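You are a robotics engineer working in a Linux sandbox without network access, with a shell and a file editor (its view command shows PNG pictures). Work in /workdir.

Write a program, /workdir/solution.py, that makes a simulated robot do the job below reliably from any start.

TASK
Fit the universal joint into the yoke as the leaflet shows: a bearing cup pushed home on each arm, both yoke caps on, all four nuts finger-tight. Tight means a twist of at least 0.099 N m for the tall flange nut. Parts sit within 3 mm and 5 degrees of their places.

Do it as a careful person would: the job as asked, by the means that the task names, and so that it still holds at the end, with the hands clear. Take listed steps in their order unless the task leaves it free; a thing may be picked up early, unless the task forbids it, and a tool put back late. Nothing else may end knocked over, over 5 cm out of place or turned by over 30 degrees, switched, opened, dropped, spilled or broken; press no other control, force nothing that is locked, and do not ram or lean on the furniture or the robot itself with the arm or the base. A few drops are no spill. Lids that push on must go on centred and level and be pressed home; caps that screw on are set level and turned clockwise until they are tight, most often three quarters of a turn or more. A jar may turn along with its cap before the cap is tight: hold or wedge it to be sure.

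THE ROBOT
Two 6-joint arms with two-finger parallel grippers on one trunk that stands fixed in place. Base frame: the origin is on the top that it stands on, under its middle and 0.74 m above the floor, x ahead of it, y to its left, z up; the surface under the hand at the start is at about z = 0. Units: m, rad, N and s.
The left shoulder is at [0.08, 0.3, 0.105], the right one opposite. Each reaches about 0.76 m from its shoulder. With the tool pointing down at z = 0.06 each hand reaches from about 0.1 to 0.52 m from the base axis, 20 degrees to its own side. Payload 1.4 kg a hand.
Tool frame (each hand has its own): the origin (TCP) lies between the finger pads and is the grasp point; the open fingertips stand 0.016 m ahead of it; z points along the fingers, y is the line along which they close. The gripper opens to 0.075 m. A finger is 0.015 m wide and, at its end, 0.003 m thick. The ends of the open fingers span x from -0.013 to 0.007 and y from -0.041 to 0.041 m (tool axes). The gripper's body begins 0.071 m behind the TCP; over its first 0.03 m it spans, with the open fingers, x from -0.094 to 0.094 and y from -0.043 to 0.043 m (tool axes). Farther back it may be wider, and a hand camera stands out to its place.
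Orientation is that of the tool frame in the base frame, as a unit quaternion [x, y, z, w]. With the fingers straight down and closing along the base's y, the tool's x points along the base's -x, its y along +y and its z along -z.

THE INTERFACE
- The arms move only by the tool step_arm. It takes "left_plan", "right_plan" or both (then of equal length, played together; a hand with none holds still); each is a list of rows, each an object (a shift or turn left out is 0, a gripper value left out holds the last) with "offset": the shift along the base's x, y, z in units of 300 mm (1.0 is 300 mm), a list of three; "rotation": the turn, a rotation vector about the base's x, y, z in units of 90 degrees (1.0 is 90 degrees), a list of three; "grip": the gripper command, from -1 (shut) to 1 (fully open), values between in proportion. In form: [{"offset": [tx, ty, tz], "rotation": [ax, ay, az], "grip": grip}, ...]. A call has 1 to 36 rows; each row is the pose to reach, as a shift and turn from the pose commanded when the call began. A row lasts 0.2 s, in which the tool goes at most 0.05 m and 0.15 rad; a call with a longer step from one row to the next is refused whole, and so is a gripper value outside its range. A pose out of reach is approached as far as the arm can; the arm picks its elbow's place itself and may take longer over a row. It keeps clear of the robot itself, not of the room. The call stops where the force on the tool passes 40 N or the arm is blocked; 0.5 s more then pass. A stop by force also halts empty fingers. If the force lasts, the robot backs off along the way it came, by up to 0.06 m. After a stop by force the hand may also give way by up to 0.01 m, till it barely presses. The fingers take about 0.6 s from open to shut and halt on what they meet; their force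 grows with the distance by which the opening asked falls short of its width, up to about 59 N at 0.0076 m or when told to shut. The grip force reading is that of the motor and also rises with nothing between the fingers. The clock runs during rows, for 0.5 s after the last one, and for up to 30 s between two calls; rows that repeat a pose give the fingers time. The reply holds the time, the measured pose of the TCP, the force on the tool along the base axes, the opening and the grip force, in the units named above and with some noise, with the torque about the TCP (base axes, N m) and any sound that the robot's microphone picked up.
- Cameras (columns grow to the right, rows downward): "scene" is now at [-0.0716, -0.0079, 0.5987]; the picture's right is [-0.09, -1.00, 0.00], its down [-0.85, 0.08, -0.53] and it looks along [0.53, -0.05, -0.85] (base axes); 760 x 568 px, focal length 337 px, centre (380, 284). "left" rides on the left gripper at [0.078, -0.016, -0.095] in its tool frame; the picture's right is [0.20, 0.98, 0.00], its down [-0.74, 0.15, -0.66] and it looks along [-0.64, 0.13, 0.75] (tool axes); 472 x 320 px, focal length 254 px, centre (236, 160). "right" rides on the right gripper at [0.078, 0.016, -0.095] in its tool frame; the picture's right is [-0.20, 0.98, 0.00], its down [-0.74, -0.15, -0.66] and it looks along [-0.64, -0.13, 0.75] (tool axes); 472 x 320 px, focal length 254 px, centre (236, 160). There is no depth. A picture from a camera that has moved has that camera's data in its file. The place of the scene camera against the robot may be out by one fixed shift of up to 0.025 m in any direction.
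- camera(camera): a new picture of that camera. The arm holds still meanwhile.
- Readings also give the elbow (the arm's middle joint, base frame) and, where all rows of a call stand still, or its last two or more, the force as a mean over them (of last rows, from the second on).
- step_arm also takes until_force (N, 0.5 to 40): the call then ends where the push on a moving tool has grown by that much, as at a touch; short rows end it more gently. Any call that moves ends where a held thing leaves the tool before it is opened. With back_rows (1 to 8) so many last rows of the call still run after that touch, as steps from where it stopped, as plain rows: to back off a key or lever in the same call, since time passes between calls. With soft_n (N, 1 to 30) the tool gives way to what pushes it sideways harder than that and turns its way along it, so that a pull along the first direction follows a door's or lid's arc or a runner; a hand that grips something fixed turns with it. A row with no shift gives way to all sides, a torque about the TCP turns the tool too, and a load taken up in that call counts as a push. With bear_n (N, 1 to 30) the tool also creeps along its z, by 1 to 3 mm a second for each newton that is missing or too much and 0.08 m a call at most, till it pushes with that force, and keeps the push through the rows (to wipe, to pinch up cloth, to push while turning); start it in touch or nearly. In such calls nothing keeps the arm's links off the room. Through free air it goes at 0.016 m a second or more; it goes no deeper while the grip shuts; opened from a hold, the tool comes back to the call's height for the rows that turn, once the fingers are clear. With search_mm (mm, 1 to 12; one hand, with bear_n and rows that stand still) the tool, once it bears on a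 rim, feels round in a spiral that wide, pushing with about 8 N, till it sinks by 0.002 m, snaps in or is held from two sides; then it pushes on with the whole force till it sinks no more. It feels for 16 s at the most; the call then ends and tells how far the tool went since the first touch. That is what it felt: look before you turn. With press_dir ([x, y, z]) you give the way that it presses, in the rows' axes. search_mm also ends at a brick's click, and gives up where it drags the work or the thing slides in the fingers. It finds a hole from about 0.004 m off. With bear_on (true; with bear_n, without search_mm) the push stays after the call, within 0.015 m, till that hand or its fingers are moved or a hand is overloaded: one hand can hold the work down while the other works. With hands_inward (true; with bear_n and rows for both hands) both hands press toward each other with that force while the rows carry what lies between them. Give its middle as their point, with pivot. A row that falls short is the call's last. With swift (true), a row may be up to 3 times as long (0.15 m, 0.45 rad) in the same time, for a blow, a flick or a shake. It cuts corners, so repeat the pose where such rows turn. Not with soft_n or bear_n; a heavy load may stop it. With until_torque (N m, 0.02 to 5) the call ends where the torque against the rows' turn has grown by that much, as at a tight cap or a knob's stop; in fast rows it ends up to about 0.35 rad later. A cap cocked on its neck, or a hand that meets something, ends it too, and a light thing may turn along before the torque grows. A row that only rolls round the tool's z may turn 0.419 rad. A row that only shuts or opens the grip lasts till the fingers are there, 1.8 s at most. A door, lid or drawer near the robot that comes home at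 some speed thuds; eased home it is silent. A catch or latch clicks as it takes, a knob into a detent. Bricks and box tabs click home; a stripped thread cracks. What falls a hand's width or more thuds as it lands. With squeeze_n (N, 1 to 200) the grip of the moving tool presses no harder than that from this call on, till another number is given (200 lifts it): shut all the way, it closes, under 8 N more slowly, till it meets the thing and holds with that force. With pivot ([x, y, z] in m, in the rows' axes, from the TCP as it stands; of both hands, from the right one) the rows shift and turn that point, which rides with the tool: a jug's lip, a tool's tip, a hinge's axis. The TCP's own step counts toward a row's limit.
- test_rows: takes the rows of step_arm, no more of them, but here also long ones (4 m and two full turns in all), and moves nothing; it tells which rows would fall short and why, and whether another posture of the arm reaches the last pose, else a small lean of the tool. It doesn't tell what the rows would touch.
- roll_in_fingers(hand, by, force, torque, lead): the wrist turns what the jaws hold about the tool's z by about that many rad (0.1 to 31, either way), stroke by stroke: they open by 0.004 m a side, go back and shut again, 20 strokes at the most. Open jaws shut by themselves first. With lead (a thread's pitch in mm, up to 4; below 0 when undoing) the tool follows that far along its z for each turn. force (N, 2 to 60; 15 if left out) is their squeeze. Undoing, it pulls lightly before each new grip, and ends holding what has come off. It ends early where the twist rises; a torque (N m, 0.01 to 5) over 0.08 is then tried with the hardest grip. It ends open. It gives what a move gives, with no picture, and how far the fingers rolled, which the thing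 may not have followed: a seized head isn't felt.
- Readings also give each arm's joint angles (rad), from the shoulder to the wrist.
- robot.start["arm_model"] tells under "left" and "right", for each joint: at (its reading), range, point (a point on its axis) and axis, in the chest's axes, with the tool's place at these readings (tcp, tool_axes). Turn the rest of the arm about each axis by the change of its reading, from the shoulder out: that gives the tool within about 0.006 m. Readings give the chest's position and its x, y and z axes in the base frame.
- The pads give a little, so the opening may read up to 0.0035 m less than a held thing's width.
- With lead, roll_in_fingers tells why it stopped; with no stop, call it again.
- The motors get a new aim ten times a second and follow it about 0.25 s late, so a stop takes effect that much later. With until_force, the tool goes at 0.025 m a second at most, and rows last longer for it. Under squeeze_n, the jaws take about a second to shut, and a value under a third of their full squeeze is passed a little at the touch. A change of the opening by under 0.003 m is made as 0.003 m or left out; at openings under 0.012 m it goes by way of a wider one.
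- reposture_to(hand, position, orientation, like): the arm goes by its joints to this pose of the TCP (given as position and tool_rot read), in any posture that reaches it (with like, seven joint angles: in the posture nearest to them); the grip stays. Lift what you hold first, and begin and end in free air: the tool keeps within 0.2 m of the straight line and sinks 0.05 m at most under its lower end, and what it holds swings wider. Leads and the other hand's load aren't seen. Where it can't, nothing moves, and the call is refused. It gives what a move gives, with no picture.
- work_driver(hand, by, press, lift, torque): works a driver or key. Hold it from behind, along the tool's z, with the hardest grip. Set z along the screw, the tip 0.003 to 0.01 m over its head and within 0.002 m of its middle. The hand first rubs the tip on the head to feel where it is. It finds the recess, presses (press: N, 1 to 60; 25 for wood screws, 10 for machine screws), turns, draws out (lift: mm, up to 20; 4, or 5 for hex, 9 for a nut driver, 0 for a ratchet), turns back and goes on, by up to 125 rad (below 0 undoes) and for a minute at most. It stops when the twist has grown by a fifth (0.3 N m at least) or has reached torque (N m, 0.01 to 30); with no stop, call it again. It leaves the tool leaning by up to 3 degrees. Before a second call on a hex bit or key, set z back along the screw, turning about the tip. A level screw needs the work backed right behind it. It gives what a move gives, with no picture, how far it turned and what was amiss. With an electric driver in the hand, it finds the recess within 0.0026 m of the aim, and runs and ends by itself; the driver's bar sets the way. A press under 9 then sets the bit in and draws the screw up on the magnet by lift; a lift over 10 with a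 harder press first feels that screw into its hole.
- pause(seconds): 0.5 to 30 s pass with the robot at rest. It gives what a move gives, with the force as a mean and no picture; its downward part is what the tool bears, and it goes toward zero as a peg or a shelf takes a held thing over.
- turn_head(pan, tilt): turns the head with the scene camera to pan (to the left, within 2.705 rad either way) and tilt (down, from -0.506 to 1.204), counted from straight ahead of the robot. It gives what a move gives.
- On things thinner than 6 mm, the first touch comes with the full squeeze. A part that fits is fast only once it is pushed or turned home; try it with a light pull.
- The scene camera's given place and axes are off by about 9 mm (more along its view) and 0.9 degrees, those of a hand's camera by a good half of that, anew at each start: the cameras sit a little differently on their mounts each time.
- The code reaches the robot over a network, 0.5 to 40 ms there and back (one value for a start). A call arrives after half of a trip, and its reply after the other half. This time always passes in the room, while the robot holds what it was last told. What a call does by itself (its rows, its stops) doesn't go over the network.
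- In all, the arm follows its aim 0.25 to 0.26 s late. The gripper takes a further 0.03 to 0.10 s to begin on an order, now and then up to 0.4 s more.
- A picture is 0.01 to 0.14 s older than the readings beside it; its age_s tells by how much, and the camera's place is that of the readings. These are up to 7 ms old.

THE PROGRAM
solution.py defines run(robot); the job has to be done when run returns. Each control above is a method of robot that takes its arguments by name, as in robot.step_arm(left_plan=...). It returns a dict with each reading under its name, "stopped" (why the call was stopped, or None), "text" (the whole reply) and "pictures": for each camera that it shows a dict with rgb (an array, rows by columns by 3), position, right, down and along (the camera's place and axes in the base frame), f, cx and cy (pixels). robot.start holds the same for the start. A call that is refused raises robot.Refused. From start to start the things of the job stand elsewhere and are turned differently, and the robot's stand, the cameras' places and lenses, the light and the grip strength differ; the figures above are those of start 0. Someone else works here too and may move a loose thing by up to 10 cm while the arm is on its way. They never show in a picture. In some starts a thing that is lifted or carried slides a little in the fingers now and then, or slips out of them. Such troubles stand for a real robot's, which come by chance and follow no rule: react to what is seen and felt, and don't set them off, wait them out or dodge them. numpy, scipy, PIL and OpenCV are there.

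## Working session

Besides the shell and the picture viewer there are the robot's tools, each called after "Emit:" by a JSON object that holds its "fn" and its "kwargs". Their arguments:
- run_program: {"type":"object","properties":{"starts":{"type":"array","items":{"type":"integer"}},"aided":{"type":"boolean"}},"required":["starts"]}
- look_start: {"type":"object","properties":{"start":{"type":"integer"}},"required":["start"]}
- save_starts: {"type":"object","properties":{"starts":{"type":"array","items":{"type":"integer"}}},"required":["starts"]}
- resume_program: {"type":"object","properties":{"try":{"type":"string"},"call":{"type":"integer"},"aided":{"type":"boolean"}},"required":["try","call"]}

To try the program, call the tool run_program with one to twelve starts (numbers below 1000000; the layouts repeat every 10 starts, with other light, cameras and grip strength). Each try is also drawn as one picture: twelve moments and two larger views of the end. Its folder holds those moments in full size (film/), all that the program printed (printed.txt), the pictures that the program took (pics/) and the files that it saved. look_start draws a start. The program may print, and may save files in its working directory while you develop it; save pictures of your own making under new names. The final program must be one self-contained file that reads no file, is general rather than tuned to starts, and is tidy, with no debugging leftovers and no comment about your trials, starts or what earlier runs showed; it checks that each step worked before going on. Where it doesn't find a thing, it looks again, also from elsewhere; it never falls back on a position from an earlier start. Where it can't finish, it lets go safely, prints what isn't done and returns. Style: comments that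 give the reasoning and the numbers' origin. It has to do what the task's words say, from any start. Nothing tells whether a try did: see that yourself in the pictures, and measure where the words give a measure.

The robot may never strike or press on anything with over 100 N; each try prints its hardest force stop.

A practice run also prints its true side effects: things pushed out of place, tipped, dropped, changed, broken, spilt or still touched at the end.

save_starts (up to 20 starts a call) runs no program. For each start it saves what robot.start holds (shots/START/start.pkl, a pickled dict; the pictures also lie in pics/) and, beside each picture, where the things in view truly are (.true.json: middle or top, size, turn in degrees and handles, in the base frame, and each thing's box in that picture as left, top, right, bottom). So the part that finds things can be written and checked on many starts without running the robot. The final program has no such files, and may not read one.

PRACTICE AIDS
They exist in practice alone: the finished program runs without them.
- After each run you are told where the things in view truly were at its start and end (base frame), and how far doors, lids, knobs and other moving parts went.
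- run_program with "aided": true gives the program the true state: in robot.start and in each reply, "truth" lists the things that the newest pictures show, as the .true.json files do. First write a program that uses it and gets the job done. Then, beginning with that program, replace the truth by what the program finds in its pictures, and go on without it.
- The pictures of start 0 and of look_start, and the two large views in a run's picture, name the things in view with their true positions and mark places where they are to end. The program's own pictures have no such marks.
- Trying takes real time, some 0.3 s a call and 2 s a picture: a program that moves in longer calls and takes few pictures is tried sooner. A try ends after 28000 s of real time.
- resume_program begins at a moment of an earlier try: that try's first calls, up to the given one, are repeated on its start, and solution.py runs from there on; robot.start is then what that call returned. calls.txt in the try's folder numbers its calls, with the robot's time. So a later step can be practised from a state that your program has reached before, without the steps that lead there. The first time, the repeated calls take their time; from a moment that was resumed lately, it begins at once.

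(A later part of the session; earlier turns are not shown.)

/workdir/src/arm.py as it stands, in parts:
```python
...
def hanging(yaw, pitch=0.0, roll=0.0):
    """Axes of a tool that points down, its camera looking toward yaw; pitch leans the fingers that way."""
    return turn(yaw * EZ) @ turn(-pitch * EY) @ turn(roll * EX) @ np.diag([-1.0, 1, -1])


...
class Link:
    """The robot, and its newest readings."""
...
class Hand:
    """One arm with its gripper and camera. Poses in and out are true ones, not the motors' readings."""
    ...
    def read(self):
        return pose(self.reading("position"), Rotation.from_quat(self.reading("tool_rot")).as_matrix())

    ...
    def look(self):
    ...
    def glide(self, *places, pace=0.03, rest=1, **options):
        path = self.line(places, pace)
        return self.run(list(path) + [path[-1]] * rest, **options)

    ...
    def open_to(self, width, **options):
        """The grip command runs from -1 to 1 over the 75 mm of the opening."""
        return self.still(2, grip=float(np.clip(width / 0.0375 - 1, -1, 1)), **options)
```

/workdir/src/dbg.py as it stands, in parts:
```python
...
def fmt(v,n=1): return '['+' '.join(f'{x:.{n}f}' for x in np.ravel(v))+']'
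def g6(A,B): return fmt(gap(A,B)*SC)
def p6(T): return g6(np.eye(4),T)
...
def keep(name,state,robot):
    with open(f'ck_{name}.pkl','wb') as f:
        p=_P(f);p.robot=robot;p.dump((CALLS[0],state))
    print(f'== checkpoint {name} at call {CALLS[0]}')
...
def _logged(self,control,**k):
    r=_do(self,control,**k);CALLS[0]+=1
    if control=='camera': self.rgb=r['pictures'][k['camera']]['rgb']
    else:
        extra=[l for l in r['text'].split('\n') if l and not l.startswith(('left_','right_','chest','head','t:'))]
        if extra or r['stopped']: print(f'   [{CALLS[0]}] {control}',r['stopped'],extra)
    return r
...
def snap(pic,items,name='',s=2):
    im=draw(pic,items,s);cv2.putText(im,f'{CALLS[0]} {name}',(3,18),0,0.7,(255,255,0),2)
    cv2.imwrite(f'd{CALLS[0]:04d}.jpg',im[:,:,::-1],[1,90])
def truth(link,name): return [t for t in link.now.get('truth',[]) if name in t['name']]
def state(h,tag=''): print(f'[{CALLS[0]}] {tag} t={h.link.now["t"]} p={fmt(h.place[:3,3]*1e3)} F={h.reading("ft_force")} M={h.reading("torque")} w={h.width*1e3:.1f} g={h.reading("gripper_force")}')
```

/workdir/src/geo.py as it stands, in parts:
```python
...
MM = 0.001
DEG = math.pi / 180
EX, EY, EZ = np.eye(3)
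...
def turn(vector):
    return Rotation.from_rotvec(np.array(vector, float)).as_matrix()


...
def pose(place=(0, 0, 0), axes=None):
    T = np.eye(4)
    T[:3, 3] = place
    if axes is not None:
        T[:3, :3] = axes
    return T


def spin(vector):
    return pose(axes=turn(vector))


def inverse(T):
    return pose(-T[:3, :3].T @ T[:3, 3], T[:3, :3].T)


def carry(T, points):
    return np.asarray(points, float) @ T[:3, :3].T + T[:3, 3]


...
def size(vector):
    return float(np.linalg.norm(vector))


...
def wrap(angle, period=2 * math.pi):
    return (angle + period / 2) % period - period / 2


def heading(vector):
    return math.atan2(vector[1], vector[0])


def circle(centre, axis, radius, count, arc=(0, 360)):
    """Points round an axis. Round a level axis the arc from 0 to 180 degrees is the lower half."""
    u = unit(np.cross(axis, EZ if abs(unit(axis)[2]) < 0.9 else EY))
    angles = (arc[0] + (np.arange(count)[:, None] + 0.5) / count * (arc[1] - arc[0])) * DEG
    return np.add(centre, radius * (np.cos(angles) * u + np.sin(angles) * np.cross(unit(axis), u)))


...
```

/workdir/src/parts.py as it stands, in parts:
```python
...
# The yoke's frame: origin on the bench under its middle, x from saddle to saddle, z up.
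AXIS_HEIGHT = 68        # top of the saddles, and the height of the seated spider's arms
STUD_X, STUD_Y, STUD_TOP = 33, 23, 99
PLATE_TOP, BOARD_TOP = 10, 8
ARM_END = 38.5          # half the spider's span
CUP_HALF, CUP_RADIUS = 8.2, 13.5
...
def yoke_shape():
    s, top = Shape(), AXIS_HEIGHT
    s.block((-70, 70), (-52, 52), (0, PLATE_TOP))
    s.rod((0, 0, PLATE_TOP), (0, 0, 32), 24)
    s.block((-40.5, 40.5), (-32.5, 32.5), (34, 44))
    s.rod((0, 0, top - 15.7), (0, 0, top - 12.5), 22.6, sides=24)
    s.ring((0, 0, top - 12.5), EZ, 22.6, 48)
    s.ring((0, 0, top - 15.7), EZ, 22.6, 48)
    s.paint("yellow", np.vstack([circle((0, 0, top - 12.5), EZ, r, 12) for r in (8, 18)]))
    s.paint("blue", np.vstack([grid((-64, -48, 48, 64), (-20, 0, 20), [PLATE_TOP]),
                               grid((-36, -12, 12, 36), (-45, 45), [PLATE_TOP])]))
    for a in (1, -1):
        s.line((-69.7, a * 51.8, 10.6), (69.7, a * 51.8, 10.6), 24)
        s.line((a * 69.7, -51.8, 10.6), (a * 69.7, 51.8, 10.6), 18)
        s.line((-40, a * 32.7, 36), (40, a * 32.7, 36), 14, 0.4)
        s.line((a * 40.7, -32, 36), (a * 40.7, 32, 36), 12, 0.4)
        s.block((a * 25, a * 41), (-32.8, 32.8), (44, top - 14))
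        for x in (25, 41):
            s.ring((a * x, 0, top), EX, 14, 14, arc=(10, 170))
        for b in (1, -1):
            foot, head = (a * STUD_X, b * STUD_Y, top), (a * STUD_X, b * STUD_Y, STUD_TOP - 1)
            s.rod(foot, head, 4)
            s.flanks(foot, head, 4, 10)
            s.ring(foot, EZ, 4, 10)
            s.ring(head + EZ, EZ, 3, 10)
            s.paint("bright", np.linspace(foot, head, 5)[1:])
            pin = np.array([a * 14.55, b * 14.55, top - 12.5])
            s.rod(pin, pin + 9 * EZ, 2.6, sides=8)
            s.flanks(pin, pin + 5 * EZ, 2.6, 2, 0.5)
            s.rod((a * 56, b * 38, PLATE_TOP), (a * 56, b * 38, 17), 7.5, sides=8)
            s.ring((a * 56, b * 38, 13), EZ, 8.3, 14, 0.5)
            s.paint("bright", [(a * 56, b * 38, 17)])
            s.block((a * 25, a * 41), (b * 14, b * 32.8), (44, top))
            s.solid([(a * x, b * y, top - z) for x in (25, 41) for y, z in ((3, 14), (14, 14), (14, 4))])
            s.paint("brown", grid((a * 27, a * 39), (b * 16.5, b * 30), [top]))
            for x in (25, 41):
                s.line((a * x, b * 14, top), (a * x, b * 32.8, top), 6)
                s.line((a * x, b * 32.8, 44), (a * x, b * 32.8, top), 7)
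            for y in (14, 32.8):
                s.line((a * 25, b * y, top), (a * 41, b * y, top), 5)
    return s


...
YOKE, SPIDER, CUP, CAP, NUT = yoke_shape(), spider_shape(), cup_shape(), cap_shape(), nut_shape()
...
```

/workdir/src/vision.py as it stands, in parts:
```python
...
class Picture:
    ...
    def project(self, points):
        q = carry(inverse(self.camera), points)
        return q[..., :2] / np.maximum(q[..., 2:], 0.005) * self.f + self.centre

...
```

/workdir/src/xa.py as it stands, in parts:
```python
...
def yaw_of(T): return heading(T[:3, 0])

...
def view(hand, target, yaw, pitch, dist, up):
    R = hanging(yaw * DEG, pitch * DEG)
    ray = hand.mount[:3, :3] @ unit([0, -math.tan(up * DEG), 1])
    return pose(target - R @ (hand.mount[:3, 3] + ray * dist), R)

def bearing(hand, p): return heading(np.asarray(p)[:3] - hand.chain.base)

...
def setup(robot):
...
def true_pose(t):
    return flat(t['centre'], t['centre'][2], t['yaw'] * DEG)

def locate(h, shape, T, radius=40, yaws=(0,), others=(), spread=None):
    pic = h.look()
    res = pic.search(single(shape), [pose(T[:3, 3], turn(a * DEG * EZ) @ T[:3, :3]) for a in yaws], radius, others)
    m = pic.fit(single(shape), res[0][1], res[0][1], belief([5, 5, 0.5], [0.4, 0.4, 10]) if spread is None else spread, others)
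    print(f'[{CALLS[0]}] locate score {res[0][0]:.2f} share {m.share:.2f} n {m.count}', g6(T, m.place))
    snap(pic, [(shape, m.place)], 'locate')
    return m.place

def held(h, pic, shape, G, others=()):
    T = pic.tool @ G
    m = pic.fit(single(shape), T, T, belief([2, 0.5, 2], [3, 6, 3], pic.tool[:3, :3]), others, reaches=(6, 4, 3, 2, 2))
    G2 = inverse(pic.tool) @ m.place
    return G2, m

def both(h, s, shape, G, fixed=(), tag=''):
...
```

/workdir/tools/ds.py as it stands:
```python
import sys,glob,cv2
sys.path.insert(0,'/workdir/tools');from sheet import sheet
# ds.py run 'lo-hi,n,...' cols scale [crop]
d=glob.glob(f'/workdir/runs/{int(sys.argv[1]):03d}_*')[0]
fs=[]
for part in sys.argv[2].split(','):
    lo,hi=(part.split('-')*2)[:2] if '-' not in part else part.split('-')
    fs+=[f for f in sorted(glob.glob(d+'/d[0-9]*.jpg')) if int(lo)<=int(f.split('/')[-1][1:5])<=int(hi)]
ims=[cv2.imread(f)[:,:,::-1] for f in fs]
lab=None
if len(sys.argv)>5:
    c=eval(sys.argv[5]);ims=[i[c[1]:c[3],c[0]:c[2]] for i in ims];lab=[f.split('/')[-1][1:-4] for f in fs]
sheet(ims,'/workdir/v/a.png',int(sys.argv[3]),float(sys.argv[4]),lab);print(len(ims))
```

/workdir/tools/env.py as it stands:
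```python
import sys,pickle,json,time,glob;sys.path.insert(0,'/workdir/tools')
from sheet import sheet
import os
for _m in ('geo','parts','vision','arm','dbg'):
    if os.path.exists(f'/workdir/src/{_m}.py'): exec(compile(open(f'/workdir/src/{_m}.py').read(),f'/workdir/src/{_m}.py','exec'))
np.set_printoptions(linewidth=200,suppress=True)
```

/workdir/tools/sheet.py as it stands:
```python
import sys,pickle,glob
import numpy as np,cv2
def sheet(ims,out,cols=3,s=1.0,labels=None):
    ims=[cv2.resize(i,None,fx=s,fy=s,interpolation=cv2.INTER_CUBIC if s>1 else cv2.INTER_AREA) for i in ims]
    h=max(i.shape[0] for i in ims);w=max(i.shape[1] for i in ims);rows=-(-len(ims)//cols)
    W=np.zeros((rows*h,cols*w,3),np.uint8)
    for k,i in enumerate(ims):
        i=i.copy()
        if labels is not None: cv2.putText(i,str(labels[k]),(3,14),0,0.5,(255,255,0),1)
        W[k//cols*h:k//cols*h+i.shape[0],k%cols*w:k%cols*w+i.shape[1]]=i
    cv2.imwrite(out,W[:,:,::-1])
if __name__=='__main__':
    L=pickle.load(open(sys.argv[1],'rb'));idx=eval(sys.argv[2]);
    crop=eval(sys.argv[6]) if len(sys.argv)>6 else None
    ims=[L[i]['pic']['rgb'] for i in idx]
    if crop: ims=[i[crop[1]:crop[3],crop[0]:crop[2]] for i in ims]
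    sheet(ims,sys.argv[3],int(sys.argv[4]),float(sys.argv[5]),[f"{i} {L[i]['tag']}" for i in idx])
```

View /workdir/v/a.png

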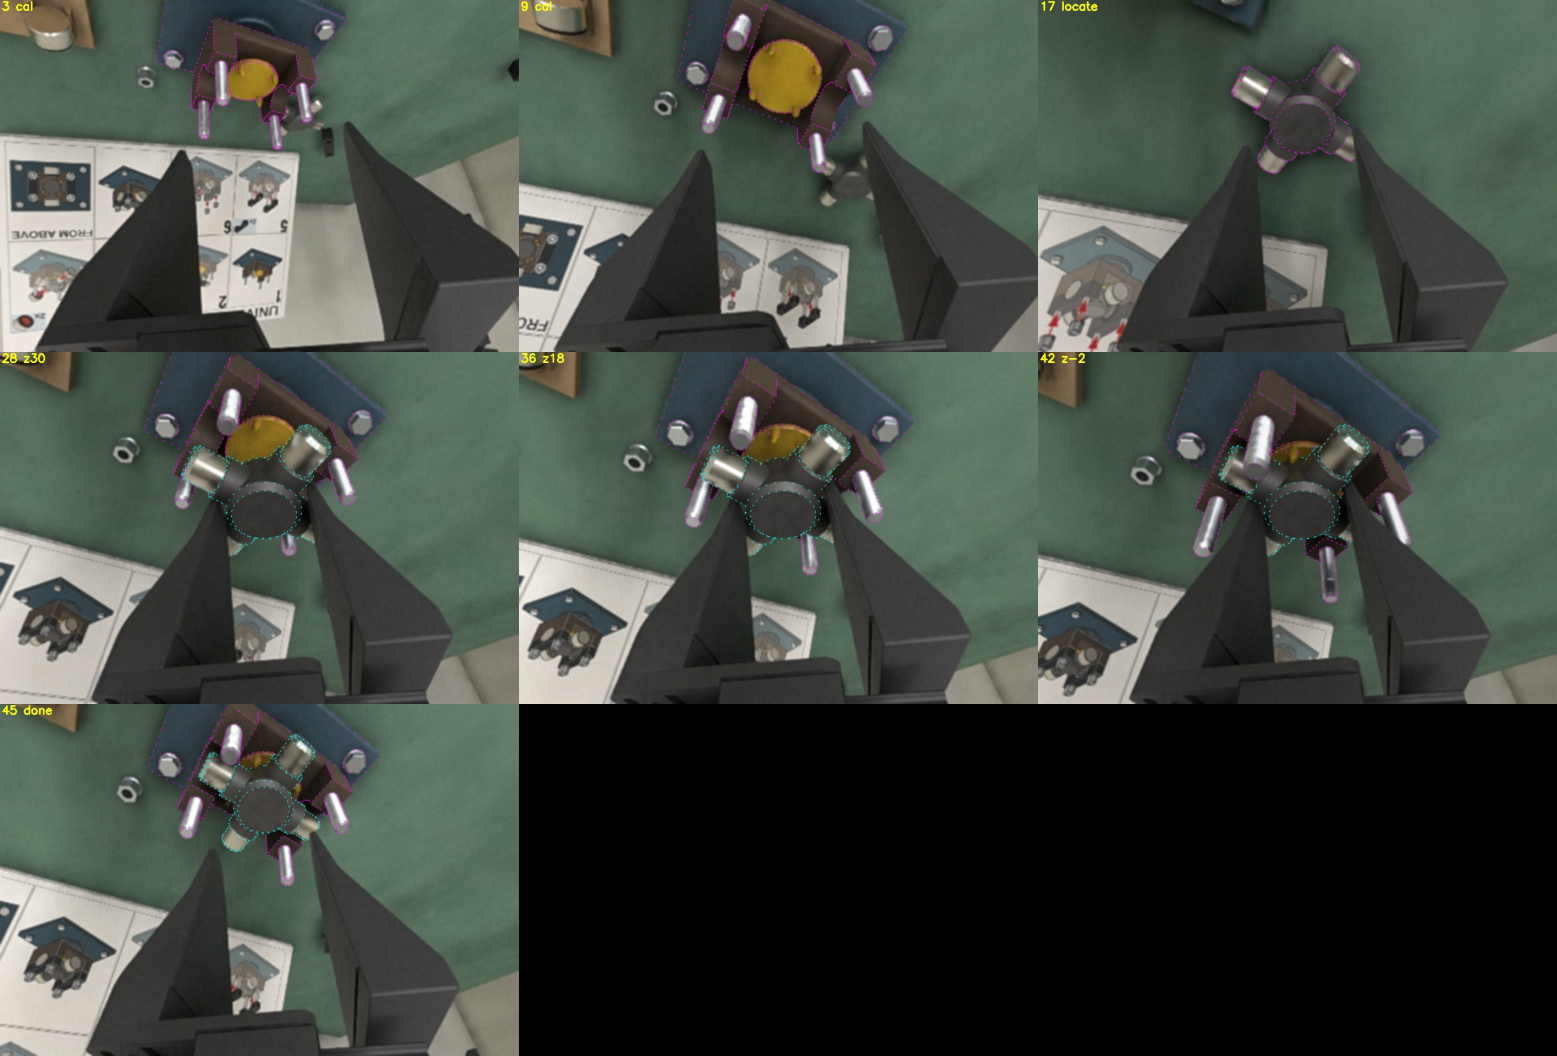

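```bash
cd /workdir && python3 - <<'EOF'
s=open('src/parts.py').read()
s=s.replace("AXIS_HEIGHT = 68 ","AXIS_HEIGHT = 66 ").replace("33, 23, 99","33, 23, 97").replace("PLATE_TOP, BOARD_TOP = 10, 8","PLATE_TOP, BOARD_TOP = 8, 8")
s=s.replace("(0, 0, 32), 24)","(0, 0, 32), 24)").replace("(34, 44))","(32, 42))").replace("10.6)","8.6)").replace(", 36), (40, a * 32.7, 36)",", 34), (40, a * 32.7, 34)").replace("-32, 36), (a * 40.7, 32, 36)","-32, 34), (a * 40.7, 32, 34)")
s=s.replace("(44, top - 14)","(42, top - 14)").replace("(44, top)","(42, top)").replace("32.8, 44)","32.8, 42)").replace("b * 38, 17)","b * 38, 15)").replace("b * 38, 13)","b * 38, 11)")
open('src/parts.py','w').write(s)
s=open('src/dbg.py').read()
s=s.replace("('left_','right_','chest','head','t:')","('left_','right_','chest','head','t:','left joints allow','right joints allow')")
open('src/dbg.py','w').write(s)
s=open('src/xa.py').read().replace('0.068','0.066');open('src/xa.py','w').write(s)
EOF
cat >> src/xa.py <<'EOF'

def seat_spider(s, robot):
    h = s.h; link = s.link
    P = true_pose([t for t in robot.start['truth'] if 'spider' in t['name']][0])
    b = bearing(h, P[:3, 3])
    yaw = b + wrap(yaw_of(P) + math.pi / 4 - b, math.pi / 2)
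    h.glide(view(h, P[:3, 3], yaw / DEG, 0, 0.17, 12), rest=2)
    P = locate(h, SPIDER, P, 60, (-8, -4, 0, 4, 8))
    yaw = b + wrap(yaw_of(P) + math.pi / 4 - b, math.pi / 2)
    G0 = pose(P[:3, 3] + (16 + 1) * MM * EZ - 1.5 * MM * hanging(yaw)[:, 0], hanging(yaw))
    h.glide(pose(0.025 * EZ) @ G0, rest=2, grip=0.3)
    P = locate(h, SPIDER, P, 20)
    G0[:2, 3] = (P[:3, 3] - 1.5 * MM * hanging(yaw)[:, 0])[:2]
    h.glide(pose(0.012 * EZ) @ G0, G0, rest=2)
    h.open_to(0, squeeze_n=30)
    G = inverse(h.place) @ P
    h.glide(pose(0.02 * EZ) @ h.place)
    pic = h.look(); G, m = held(h, pic, SPIDER, G)
    by = bearing(h, s.Y[:3, 3])
    seats = [s.Y @ pose(0.066 * EZ, turn(k * math.pi / 2 * EZ)) for k in range(4)]
    seat = min(seats, key=lambda T: abs(wrap(heading(-(T @ inverse(G))[:3, 0]) - by)))
    up = h.place; up[2, 3] = 0.135
    h.glide(up, pose(0.05 * EZ) @ seat @ inverse(G), rest=2)
    for z in (30, 18, 18, 3, -2):
        h.glide(pose(z * MM * EZ) @ seat @ inverse(G), rest=2, pace=0.01)
        G = both(h, s, SPIDER, G, tag=f'z{z}')
    h.open_to(0.044)
    h.glide(pose(0.05 * EZ) @ h.place)
    s.fixed = [(SPIDER, pose(0.066 * EZ))]
    both(h, s, None, None, s.fixed, 'done'); print(truth(link, 'spider'))

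def near(link, name, p):
    ts = truth(link, name)
    if not ts: return None
    t = min(ts, key=lambda t: size(np.array(t['centre']) - p[:3]))
    return t['centre'], t['yaw'], t['tilt']

def cup_grasp(pitch, inside=False, overlap=6.5, below=2.5):
    """tool pose in the cup's frame"""
    R = hanging(math.pi if inside else 0, pitch * DEG)
    corner = R @ np.array([6.9 if inside else -3.8, 0, 16]) * MM
    return pose(np.array([-CUP_HALF + overlap, 0, -below]) * MM - corner, R)

def grab_cup(s, C, A):
    h = s.h
    h.glide(pose(0.045 * EZ) @ C @ A, rest=2, grip=0.15)
    C = locate(h, CUP, C, 50, (0,))
    h.glide(pose(0.02 * EZ) @ C @ A, rest=2)
    C = locate(h, CUP, C, 12, (0,))
    h.glide(C @ A, rest=2, pace=0.01)
    C = locate(h, CUP, C, 6, (0,))
    print('miss', g6(C @ A, h.place))
    h.glide(C @ A, rest=2, pace=0.01)
    print('miss', g6(C @ A, h.place))
    h.open_to(0, squeeze_n=35); state(h, 'closed')
    G = inverse(h.place) @ C
    h.glide(pose(0.025 * EZ) @ h.place); state(h, 'lifted')
    pic = h.look(); G, m = held(h, pic, CUP, G); snap(pic, [(CUP, pic.tool @ G)], 'held'); print(m.share, g6(inverse(A), G))
    return G
EOF
cat > src/xb.py <<'EOF'
def run(robot):
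    s = setup(robot); h = s.h; link = s.link
    s.cups = [true_pose(t) @ spin(math.pi / 2 * EZ) for t in robot.start['truth'] if 'cup' in t['name']]
    s.start = robot.start['truth']
    seat_spider(s, robot)
    keep('spider', s, robot)
    A = cup_grasp(28)
    C = s.cups[0]; C[:3, 3] += [0.015, 0, 0]
    h.glide(pose(0.1 * EZ) @ C @ A)
    G = grab_cup(s, C, A)
    seat = s.Y @ pose([32.2 * MM, 0, 0.066], turn(math.pi * EZ))
    print(p6(seat))
    out = lambda d: seat @ pose([-d * MM, 0, 0]) @ inverse(G)
    up = h.place; up[2, 3] = 0.11
    h.glide(up, pose(0.02 * EZ) @ out(45), out(35), rest=2)
    for d in (35, 25, 18, 18):
        h.glide(out(d), rest=2, pace=0.01)
        G = both(h, s, CUP, G, s.fixed, tag=f'd{d}')
        print('   miss', fmt((inverse(seat) @ h.place @ G)[:3, 3] * 1e3), g6(seat, h.place @ G), near(link, 'cup', seat[:3, 3]))
    s.G, s.seat = G, seat
    keep('front', s, robot)
    for d in (13, 10, 8, 6, 3):
        h.glide(out(d), rest=2, pace=0.003); state(h)
        G = both(h, s, CUP, G, s.fixed, tag=f'd{d}')
        print('   miss', fmt((inverse(seat) @ h.place @ G)[:3, 3] * 1e3), g6(seat, h.place @ G), near(link, 'cup', seat[:3, 3]), near(link, 'spider', seat[:3, 3]))
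    s.G = G
    keep('on', s, robot)
EOF
tools/mk.sh src/geo.py src/parts.py src/vision.py src/arm.py src/dbg.py src/xa.py src/xb.py
```

```text
(no output)
```

Emit:
{"fn": "run_program", "kwargs": {"starts": [9], "aided": true}}

```text
start 9: the program ran to its end; ended at 69 s after 65 calls; force stops 1, the hardest at 56 N; side effects: uj cup0 is still touched; picture: runs/010_start9/film.png
truly, at the start (base frame, m): new joint spider middle [0.357, -0.038, 0.012], turned 80.0 degrees; bearing cup middle [0.305, -0.289, 0.022], turned -86.0 degrees; bearing cup middle [0.309, -0.345, 0.022], turned -86.0 degrees; bearing cup middle [0.314, -0.401, 0.022], turned -86.0 degrees; yoke cap middle [0.409, 0.051, 0.01], turned 40.0 degrees; yoke cap middle [0.182, 0.176, 0.01], turned 135.0 degrees; tall flange nut middle [0.199, -0.201, 0.007], turned -51.0 degrees; tall flange nut middle [0.132, -0.164, 0.007], turned 67.0 degrees; tall flange nut middle [0.352, -0.221, 0.007], turned -88.0 degrees; joint parts board middle [0.28, -0.376, 0.008], turned -86.0 degrees; universal joint leaflet middle [0.589, -0.161, 0.133], turned -83.0 degrees; scrap tray middle [0.275, -0.61, 0.015], turned -90.0 degrees
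truly, at the end (base frame, m): new joint spider middle [0.444, -0.064, 0.012], turned -171.0 degrees; bearing cup middle [0.274, -0.194, 0.063], turned 2.0 degrees; bearing cup middle [0.333, -0.241, 0.031], turned 14.0 degrees; bearing cup middle [0.388, -0.218, 0.032], turned 3.0 degrees; bearing cup middle [0.444, -0.214, 0.027], turned 2.0 degrees; yoke cap middle [0.409, 0.051, 0.01], turned 40.0 degrees; yoke cap middle [0.182, 0.176, 0.01], turned 135.0 degrees; tall flange nut middle [0.199, -0.201, 0.007], turned -51.0 degrees; tall flange nut middle [0.132, -0.164, 0.007], turned 67.0 degrees; joint parts board middle [0.359, -0.245, 0.019], turned 1.0 degrees; universal joint leaflet middle [0.601, -0.163, 0.133], turned -85.0 degrees; scrap tray middle [0.275, -0.61, 0.015], turned -90.0 degrees
.6 -1.6 0.1 -0.5] ([0.273, -0.212, 0.065], 1.0, 87)
   [52] step_arm None ['stops so far: 1, the hardest at 56 N']
[53] d18 yoke 0.59 n 212 [-0.1 0.5 -0.4 -0.1 0.4 -0.1] held 0.91 n 57 [1.2 0.1 0.2 0.4 0.4 0.9]
   miss [-17.1 -4.4 0.6] [4.4 -17.1 0.6 -0.0 -1.6 -0.4] ([0.279, -0.195, 0.066], 2.0, 88)
   [54] step_arm None ['stops so far: 1, the hardest at 56 N']
[55] d18 yoke 0.59 n 206 [-0.1 -0.0 -0.3 -0.1 0.2 -0.1] held 0.86 n 57 [0.0 0.0 0.0 0.0 -0.1 0.1]
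   miss [-17.4 -3.5 0.3] [3.5 -17.4 0.3 0.7 -1.0 0.0] ([0.278, -0.195, 0.066], 3.0, 89)
== checkpoint front at call 55
   [56] step_arm None ['stops so far: 1, the hardest at 56 N']
[56]  t=62.3 p=[295.2 -205.2 78.3] F=[0.3, -6.2, -0.5] M=[0.07, -0.07, -0.02] w=26.0 g=29.8
[57] d13 yoke 0.58 n 202 [-0.5 -0.0 0.4 0.0 -0.1 0.2] held 0.88 n 59 [0.0 0.1 -0.0 -0.1 0.3 -0.3]
   miss [-17.0 -3.0 -0.1] [3.0 -17.0 -0.1 -1.3 -0.5 0.3] ([0.278, -0.195, 0.066], 3.0, 87) ([0.444, -0.064, 0.012], -171.0, 0)
   [58] step_arm None ['stops so far: 1, the hardest at 56 N']
[58]  t=64.0 p=[293.1 -204.0 76.4] F=[-0.2, -6.9, 1.9] M=[-0.01, -0.08, -0.03] w=26.0 g=30.0
[59] d10 yoke 0.57 n 207 [-0.4 1.0 -0.0 0.1 -0.0 0.1] held 0.98 n 58 [0.0 -0.0 -0.1 0.2 -0.1 0.3]
   miss [-17.2 -1.0 -1.6] [1.0 -17.2 -1.6 -2.2 -0.3 -0.6] ([0.276, -0.195, 0.064], 2.0, 86) ([0.444, -0.064, 0.012], -171.0, 0)
   [60] step_arm None ['stops so far: 1, the hardest at 56 N']
[60]  t=65.6 p=[292.4 -203.8 75.7] F=[1.4, -7.8, 0.1] M=[0.13, 0.0, -0.01] w=26.0 g=30.3
[61] d8 yoke 0.53 n 209 [-0.2 0.0 0.1 0.2 0.1 0.0] held 0.93 n 59 [0.1 -0.0 -0.1 0.2 0.5 0.5]
   miss [-16.2 -0.3 -2.3] [0.3 -16.2 -2.3 -2.9 -0.1 -1.3] ([0.275, -0.194, 0.064], 1.0, 86) ([0.444, -0.064, 0.012], -171.0, 0)
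   [62] step_arm None ['stops so far: 1, the hardest at 56 N']
[62]  t=67.4 p=[292.4 -202.4 75.4] F=[-0.9, -15.0, 1.6] M=[0.1, -0.11, -0.23] w=26.0 g=30.6
[63] d6 yoke 0.55 n 205 [-0.4 1.3 0.4 -0.1 0.2 0.3] held 0.93 n 58 [0.1 -0.1 -0.1 0.2 -0.8 0.4]
   miss [-16.2 -0.1 -3.2] [0.1 -16.3 -3.1 -2.0 0.0 -1.4] ([0.275, -0.194, 0.063], 1.0, 85) ([0.444, -0.064, 0.012], -171.0, 0)
   [64] step_arm None ['stops so far: 1, the hardest at 56 N']
[64]  t=69.4 p=[291.4 -202.6 75.1] F=[0.0, -20.2, 4.2] M=[0.31, -0.22, -0.11] w=26.0 g=30.4
[65] d3 yoke 0.56 n 202 [-0.4 0.6 0.1 0.4 0.1 0.1] held 0.93 n 58 [0.4 0.1 -0.3 -0.1 0.9 -0.1]
   miss [-16.5 0.8 -2.9] [-0.8 -16.5 -2.9 -4.4 0.1 -0.9] ([0.274, -0.194, 0.063], 2.0, 83) ([0.444, -0.064, 0.012], -171.0, 0)
== checkpoint on at call 65
```

```bash
cd /workdir && cut -c1-230 runs/010_start9/printed.txt | grep -v "stops so far" | sed -n 14,50p; python3 tools/ds.py 10 15,17,21,24,34,37,41,43,46 3 0.5
```

```text
6 share 0.88 434 [0.8 1.1 -0.3 0.3 -0.4 0.2]
errors [-0.0 0.4 -0.9 -3.2 0.6 0.4 -0.0 -1.4 1.2 0.6 1.1 -0.0] Y [291.7 -144.7 0.0 -0.1 -0.0 -90.0] res [0.1 -0.3 0.0 -0.2 0.0 -0.2 0.7 0.3 0.2 -0.5 -0.4 0.0 -0.3 -0.0 -0.1 0.3 0.4 -0.0] [0.0 0.0 -0.1 -0.1 0.0 -0.0 -0.1 0.0 -0.1 0
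[15] locate score 0.13 share 0.82 n 262 [17.1 -0.2 0.7 0.1 -0.3 0.3]
[17] locate score 0.24 share 0.81 n 249 [-0.4 0.6 0.2 0.2 -0.0 0.1]
   [22] step_arm None ['right hand out of reach, approached as far as the arm can: row 2 (row 2: joint 4 at its end (1 is at the shoulder); short by 0.018 m and 0.0 rad)']
[24] z30 yoke 0.43 n 172 [0.3 -0.7 -2.5 -0.0 -0.2 -0.3] held 0.77 n 213 [-0.0 0.1 0.1 -0.2 1.0 -0.1]
   [25] step_arm stopped in row 5 (right hand): the held thing left the tool; the commanded pose is now the measured one ['stopped in row 5 (right hand): the held thing left the tool; the commanded pose is now the measured one']
[26] z18 yoke 0.90 n 221 [-1.4 -1.2 -0.2 0.3 0.2 0.2] held 0.27 n 213 [0.3 -0.4 -0.3 -1.5 -2.9 -1.5]
[28] z18 yoke 0.88 n 223 [-0.0 4.7 -0.4 0.6 -0.2 0.1] held 0.29 n 213 [-1.4 0.4 0.1 -1.0 -5.4 -0.7]
[30] z3 yoke 0.90 n 225 [-1.1 0.8 -3.8 0.1 0.7 -0.1] held 0.23 n 210 [0.9 -0.1 0.1 0.0 4.9 0.6]
[32] z-2 yoke 0.71 n 207 [-0.1 -4.1 1.4 -0.4 -0.8 -0.4] held 0.26 n 213 [1.8 0.2 -0.2 -2.0 2.7 -2.2]
[35] done yoke 0.68 n 549 [0.6 -1.0 3.4 -0.5 0.4 0.5] 
[{'name': 'new joint spider', 'centre': [0.444, -0.064, 0.012], 'size': [0.077, 0.077, 0.024], 'yaw': -171.0, 'tilt': 0, 'foot_top_z': [0.0, 0.024]}]
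== checkpoint spider at call 35
[38] locate score 0.17 share 0.63 n 87 [0.4 -1.2 0.0 -0.0 0.0 0.8]
[40] locate score 0.21 share 0.70 n 86 [1.2 -0.9 -0.4 -0.0 0.0 1.7]
[42] locate score 0.26 share 0.89 n 83 [3.1 0.0 -0.8 -0.0 0.0 -3.4]
miss [-2.6 -1.9 0.8 0.1 0.2 3.4]
miss [0.3 0.7 -0.8 0.3 0.0 0.8]
[44] closed t=50.8 p=[312.6 -291.4 30.1] F=[-2.8, -0.8, 1.2] M=[0.0, -0.03, -0.01] w=27.2 g=30.5
[45] lifted t=51.7 p=[309.4 -288.9 51.9] F=[0.5, -1.1, -5.7] M=[0.16, -0.01, -0.02] w=27.2 g=31.0
0.8985507246376812 [-0.0 -0.4 1.1 0.6 -0.4 0.6]
[291.8 -176.8 66.1 -0.0 0.1 90.0]
[49] d35 yoke 0.51 n 212 [2.4 0.7 -1.3 0.1 -0.5 -0.4] held 0.86 n 72 [0.0 0.2 -0.0 0.8 -1.6 1.6]
   miss [-34.7 1.5 1.9] [-1.5 -34.7 2.0 1.7 0.8 -1.3] ([0.273, -0.214, 0.068], 1.0, 91)
[51] d25 yoke 0.45 n 235 [-0.5 1.0 -1.1 0.7 0.2 0.2] held 0.87 n 68 [0.1 0.1 -0.3 -0.1 -0.3 -0.2]
   miss [-33.0 1.9 -1.6] [-1.9 -33.0 -1.6 -1.6 0.1 -0.5] ([0.273, -0.212, 0.065], 1.0, 87)
[53] d18 yoke 0.59 n 212 [-0.1 0.5 -0.4 -0.1 0.4 -0.1] held 0.91 n 57 [1.2 0.1 0.2 0.4 0.4 0.9]
   miss [-17.1 -4.4 0.6] [4.4 -17.1 0.6 -0.0 -1.6 -0.4] ([0.279, -0.195, 0.066], 2.0, 88)
[55] d18 yoke 0.59 n 206 [-0.1 -0.0 -0.3 -0.1 0.2 -0.1] held 0.86 n 57 [0.0 0.0 0.0 0.0 -0.1 0.1]
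   miss [-17.4 -3.5 0.3] [3.5 -17.4 0.3 0.7 -1.0 0.0] ([0.278, -0.195, 0.066], 3.0, 89)
== checkpoint front at call 55
[56]  t=62.3 p=[295.2 -205.2 78.3] F=[0.3, -6.2, -0.5] M=[0.07, -0.07, -0.02] w=26.0 g=29.8
[57] d13 yoke 0.58 n 202 [-0.5 -0.0 0.4 0.0 -0.1 0.2] held 0.88 n 59 [0.0 0.1 -0.0 -0.1 0.3 -0.3]
   miss [-17.0 -3.0 -0.1] [3.0 -17.0 -0.1 -1.3 -0.5 0.3] ([0.278, -0.195, 0.066], 3.0, 87) ([0.444, -0.064, 0.012], -171.0, 0)
[58]  t=64.0 p=[293.1 -204.0 76.4] F=[-0.2, -6.9, 1.9] M=[-0.01, -0.08, -0.03] w=26.0 g=30.0
[59] d10 yoke 0.57 n 207 [-0.4 1.0 -0.0 0.1 -0.0 0.1] held 0.98 n 58 [0.0 -0.0 -0.1 0.2 -0.1 0.3]
4
```

View /workdir/v/a.png

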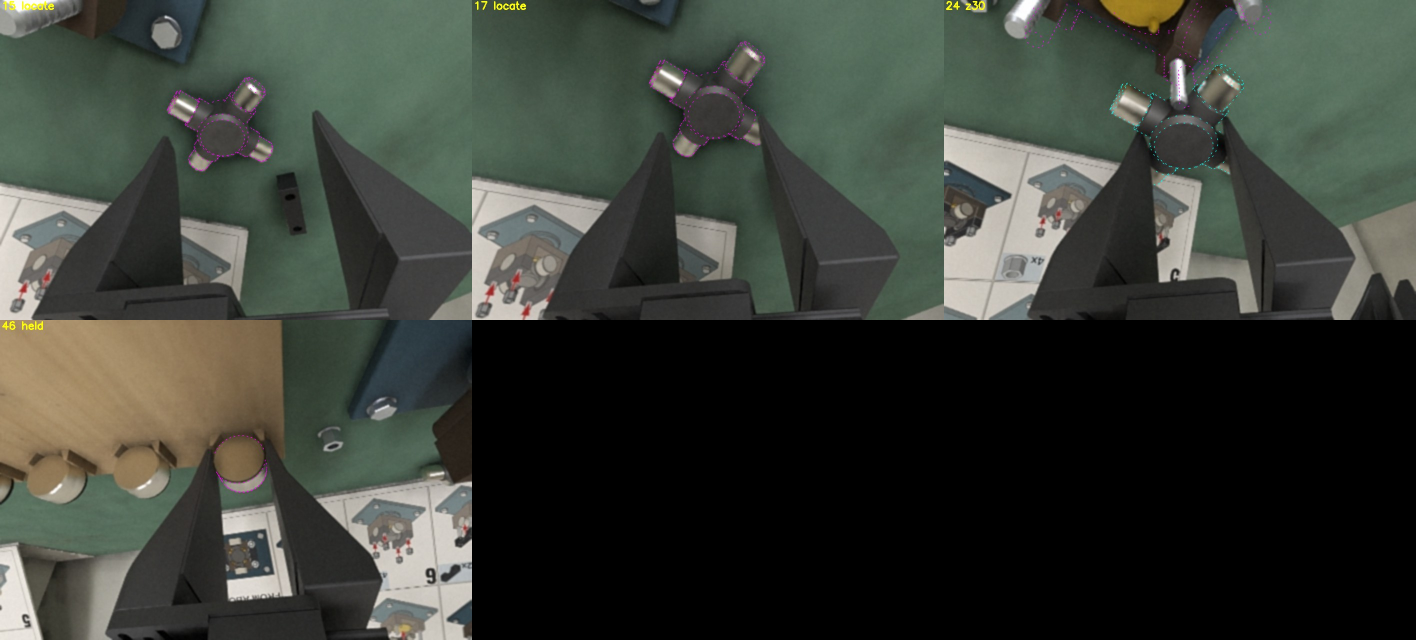

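```bash
cd /workdir && grep -n "step_arm" runs/010_start9/printed.txt | grep -v "None \['stops so far" | cut -c1-400; sed -n 44,50p runs/010_start9/calls.txt; ls runs/010_start9/film
```

```text
18:   [22] step_arm None ['right hand out of reach, approached as far as the arm can: row 2 (row 2: joint 4 at its end (1 is at the shoulder); short by 0.018 m and 0.0 rad)']
20:   [25] step_arm stopped in row 5 (right hand): the held thing left the tool; the commanded pose is now the measured one ['stopped in row 5 (right hand): the held thing left the tool; the commanded pose is now the measured one']
24:   [31] step_arm stopped in row 3 (right hand): the force on the tool passed its limit at 56 N (the readings are from after the stop); the commanded pose is now the measured one ['stops so far: 1, the hardest at 56 N', 'stopped in row 3 (right hand): the force on the tool passed its limit at 56 N (the readings are from after the stop); the commanded pose is now the measured one']
27:   [34] step_arm None ['right hand out of reach, approached as far as the arm can: row 1 (row 1: joint 4 at its end (1 is at the shoulder); short by 0.009 m and 0.0 rad)', 'stops so far: 1, the hardest at 56 N']
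44 50.8 s step_arm
45 51.7 s step_arm
46 51.7 s camera
47 55.7 s step_arm
48 56.8 s step_arm
49 56.9 s camera
50 58.3 s step_arm
00_0s.png
01_7s.png
02_15s.png
03_21s.png
04_26s.png
05_31s.png
06_43s.png
07_49s.png
08_56s.png
09_61s.png
10_67s.png
11_69s.png
```

View /workdir/runs/010_start9/film.png

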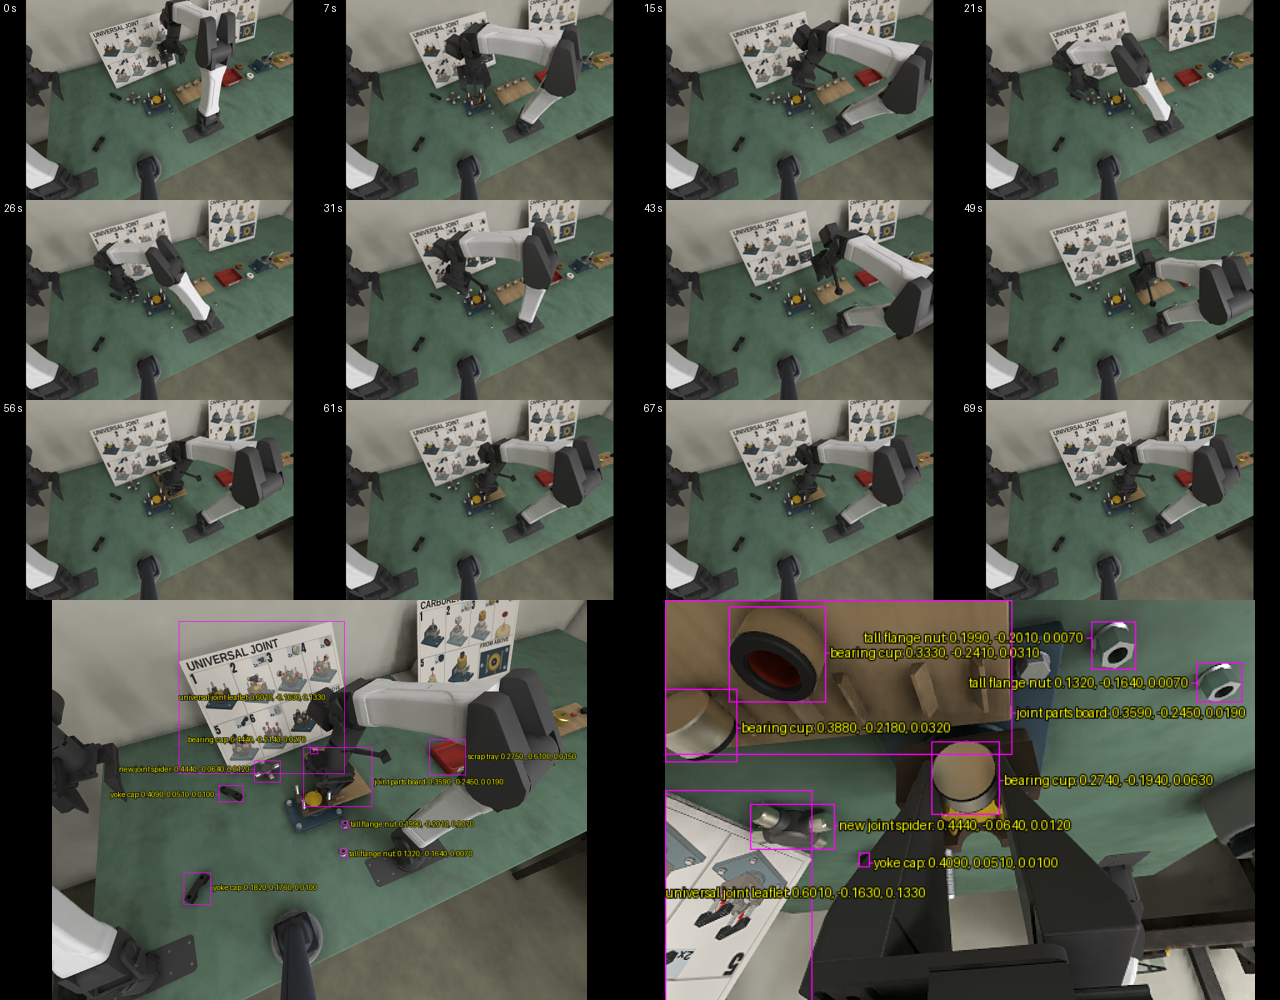

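```bash
cd /workdir
cat > tools/t2.py <<'EOF'
exec(open('tools/env.py').read())
class R: pass
ims=[]
def balls():
    return [
    # (link, point in tool frame at the described posture, radius)
    ]
for i,side in((0,'left'),(1,'left'),(2,'right'),(3,'right'),(9,'left'),(5,'left')):
    r=R();r.start=pickle.load(open(f'shots/{i}/start.pkl','rb'))
    L=Link(r);h=Hand(L,side);pic=Picture(r.start['pictures']['scene'])
    T=h.place;c=pic.project(carry(T,[0,0,-0.1]));s=2.2
    im=cv2.resize(np.clip(pic.smooth*1.8,0,255).astype(np.uint8),None,fx=s,fy=s,interpolation=cv2.INTER_CUBIC)
    for p,col in(([0,0,0],(255,0,0)),([78,0,-95],(0,255,0)),([44,0,-131],(0,255,255)),([44,0,-167],(0,255,255)),([5,0,-167],(255,255,0)),([44,0,-240],(255,0,255)),([-94,43,-71],(0,0,255)),([-94,-43,-71],(0,0,255))):
        u=pic.project(carry(T,np.array(p)*MM))*s;cv2.circle(im,tuple(int(v) for v in u),3,col,-1)
    x,y=(np.clip(c,[110,110],[650,450])*s).astype(int);ims.append(im[y-240:y+240,x-240:x+240])
sheet(ims,'v/a.png',3,1)
EOF
python3 tools/t2.py
```

```text
(no output)
```

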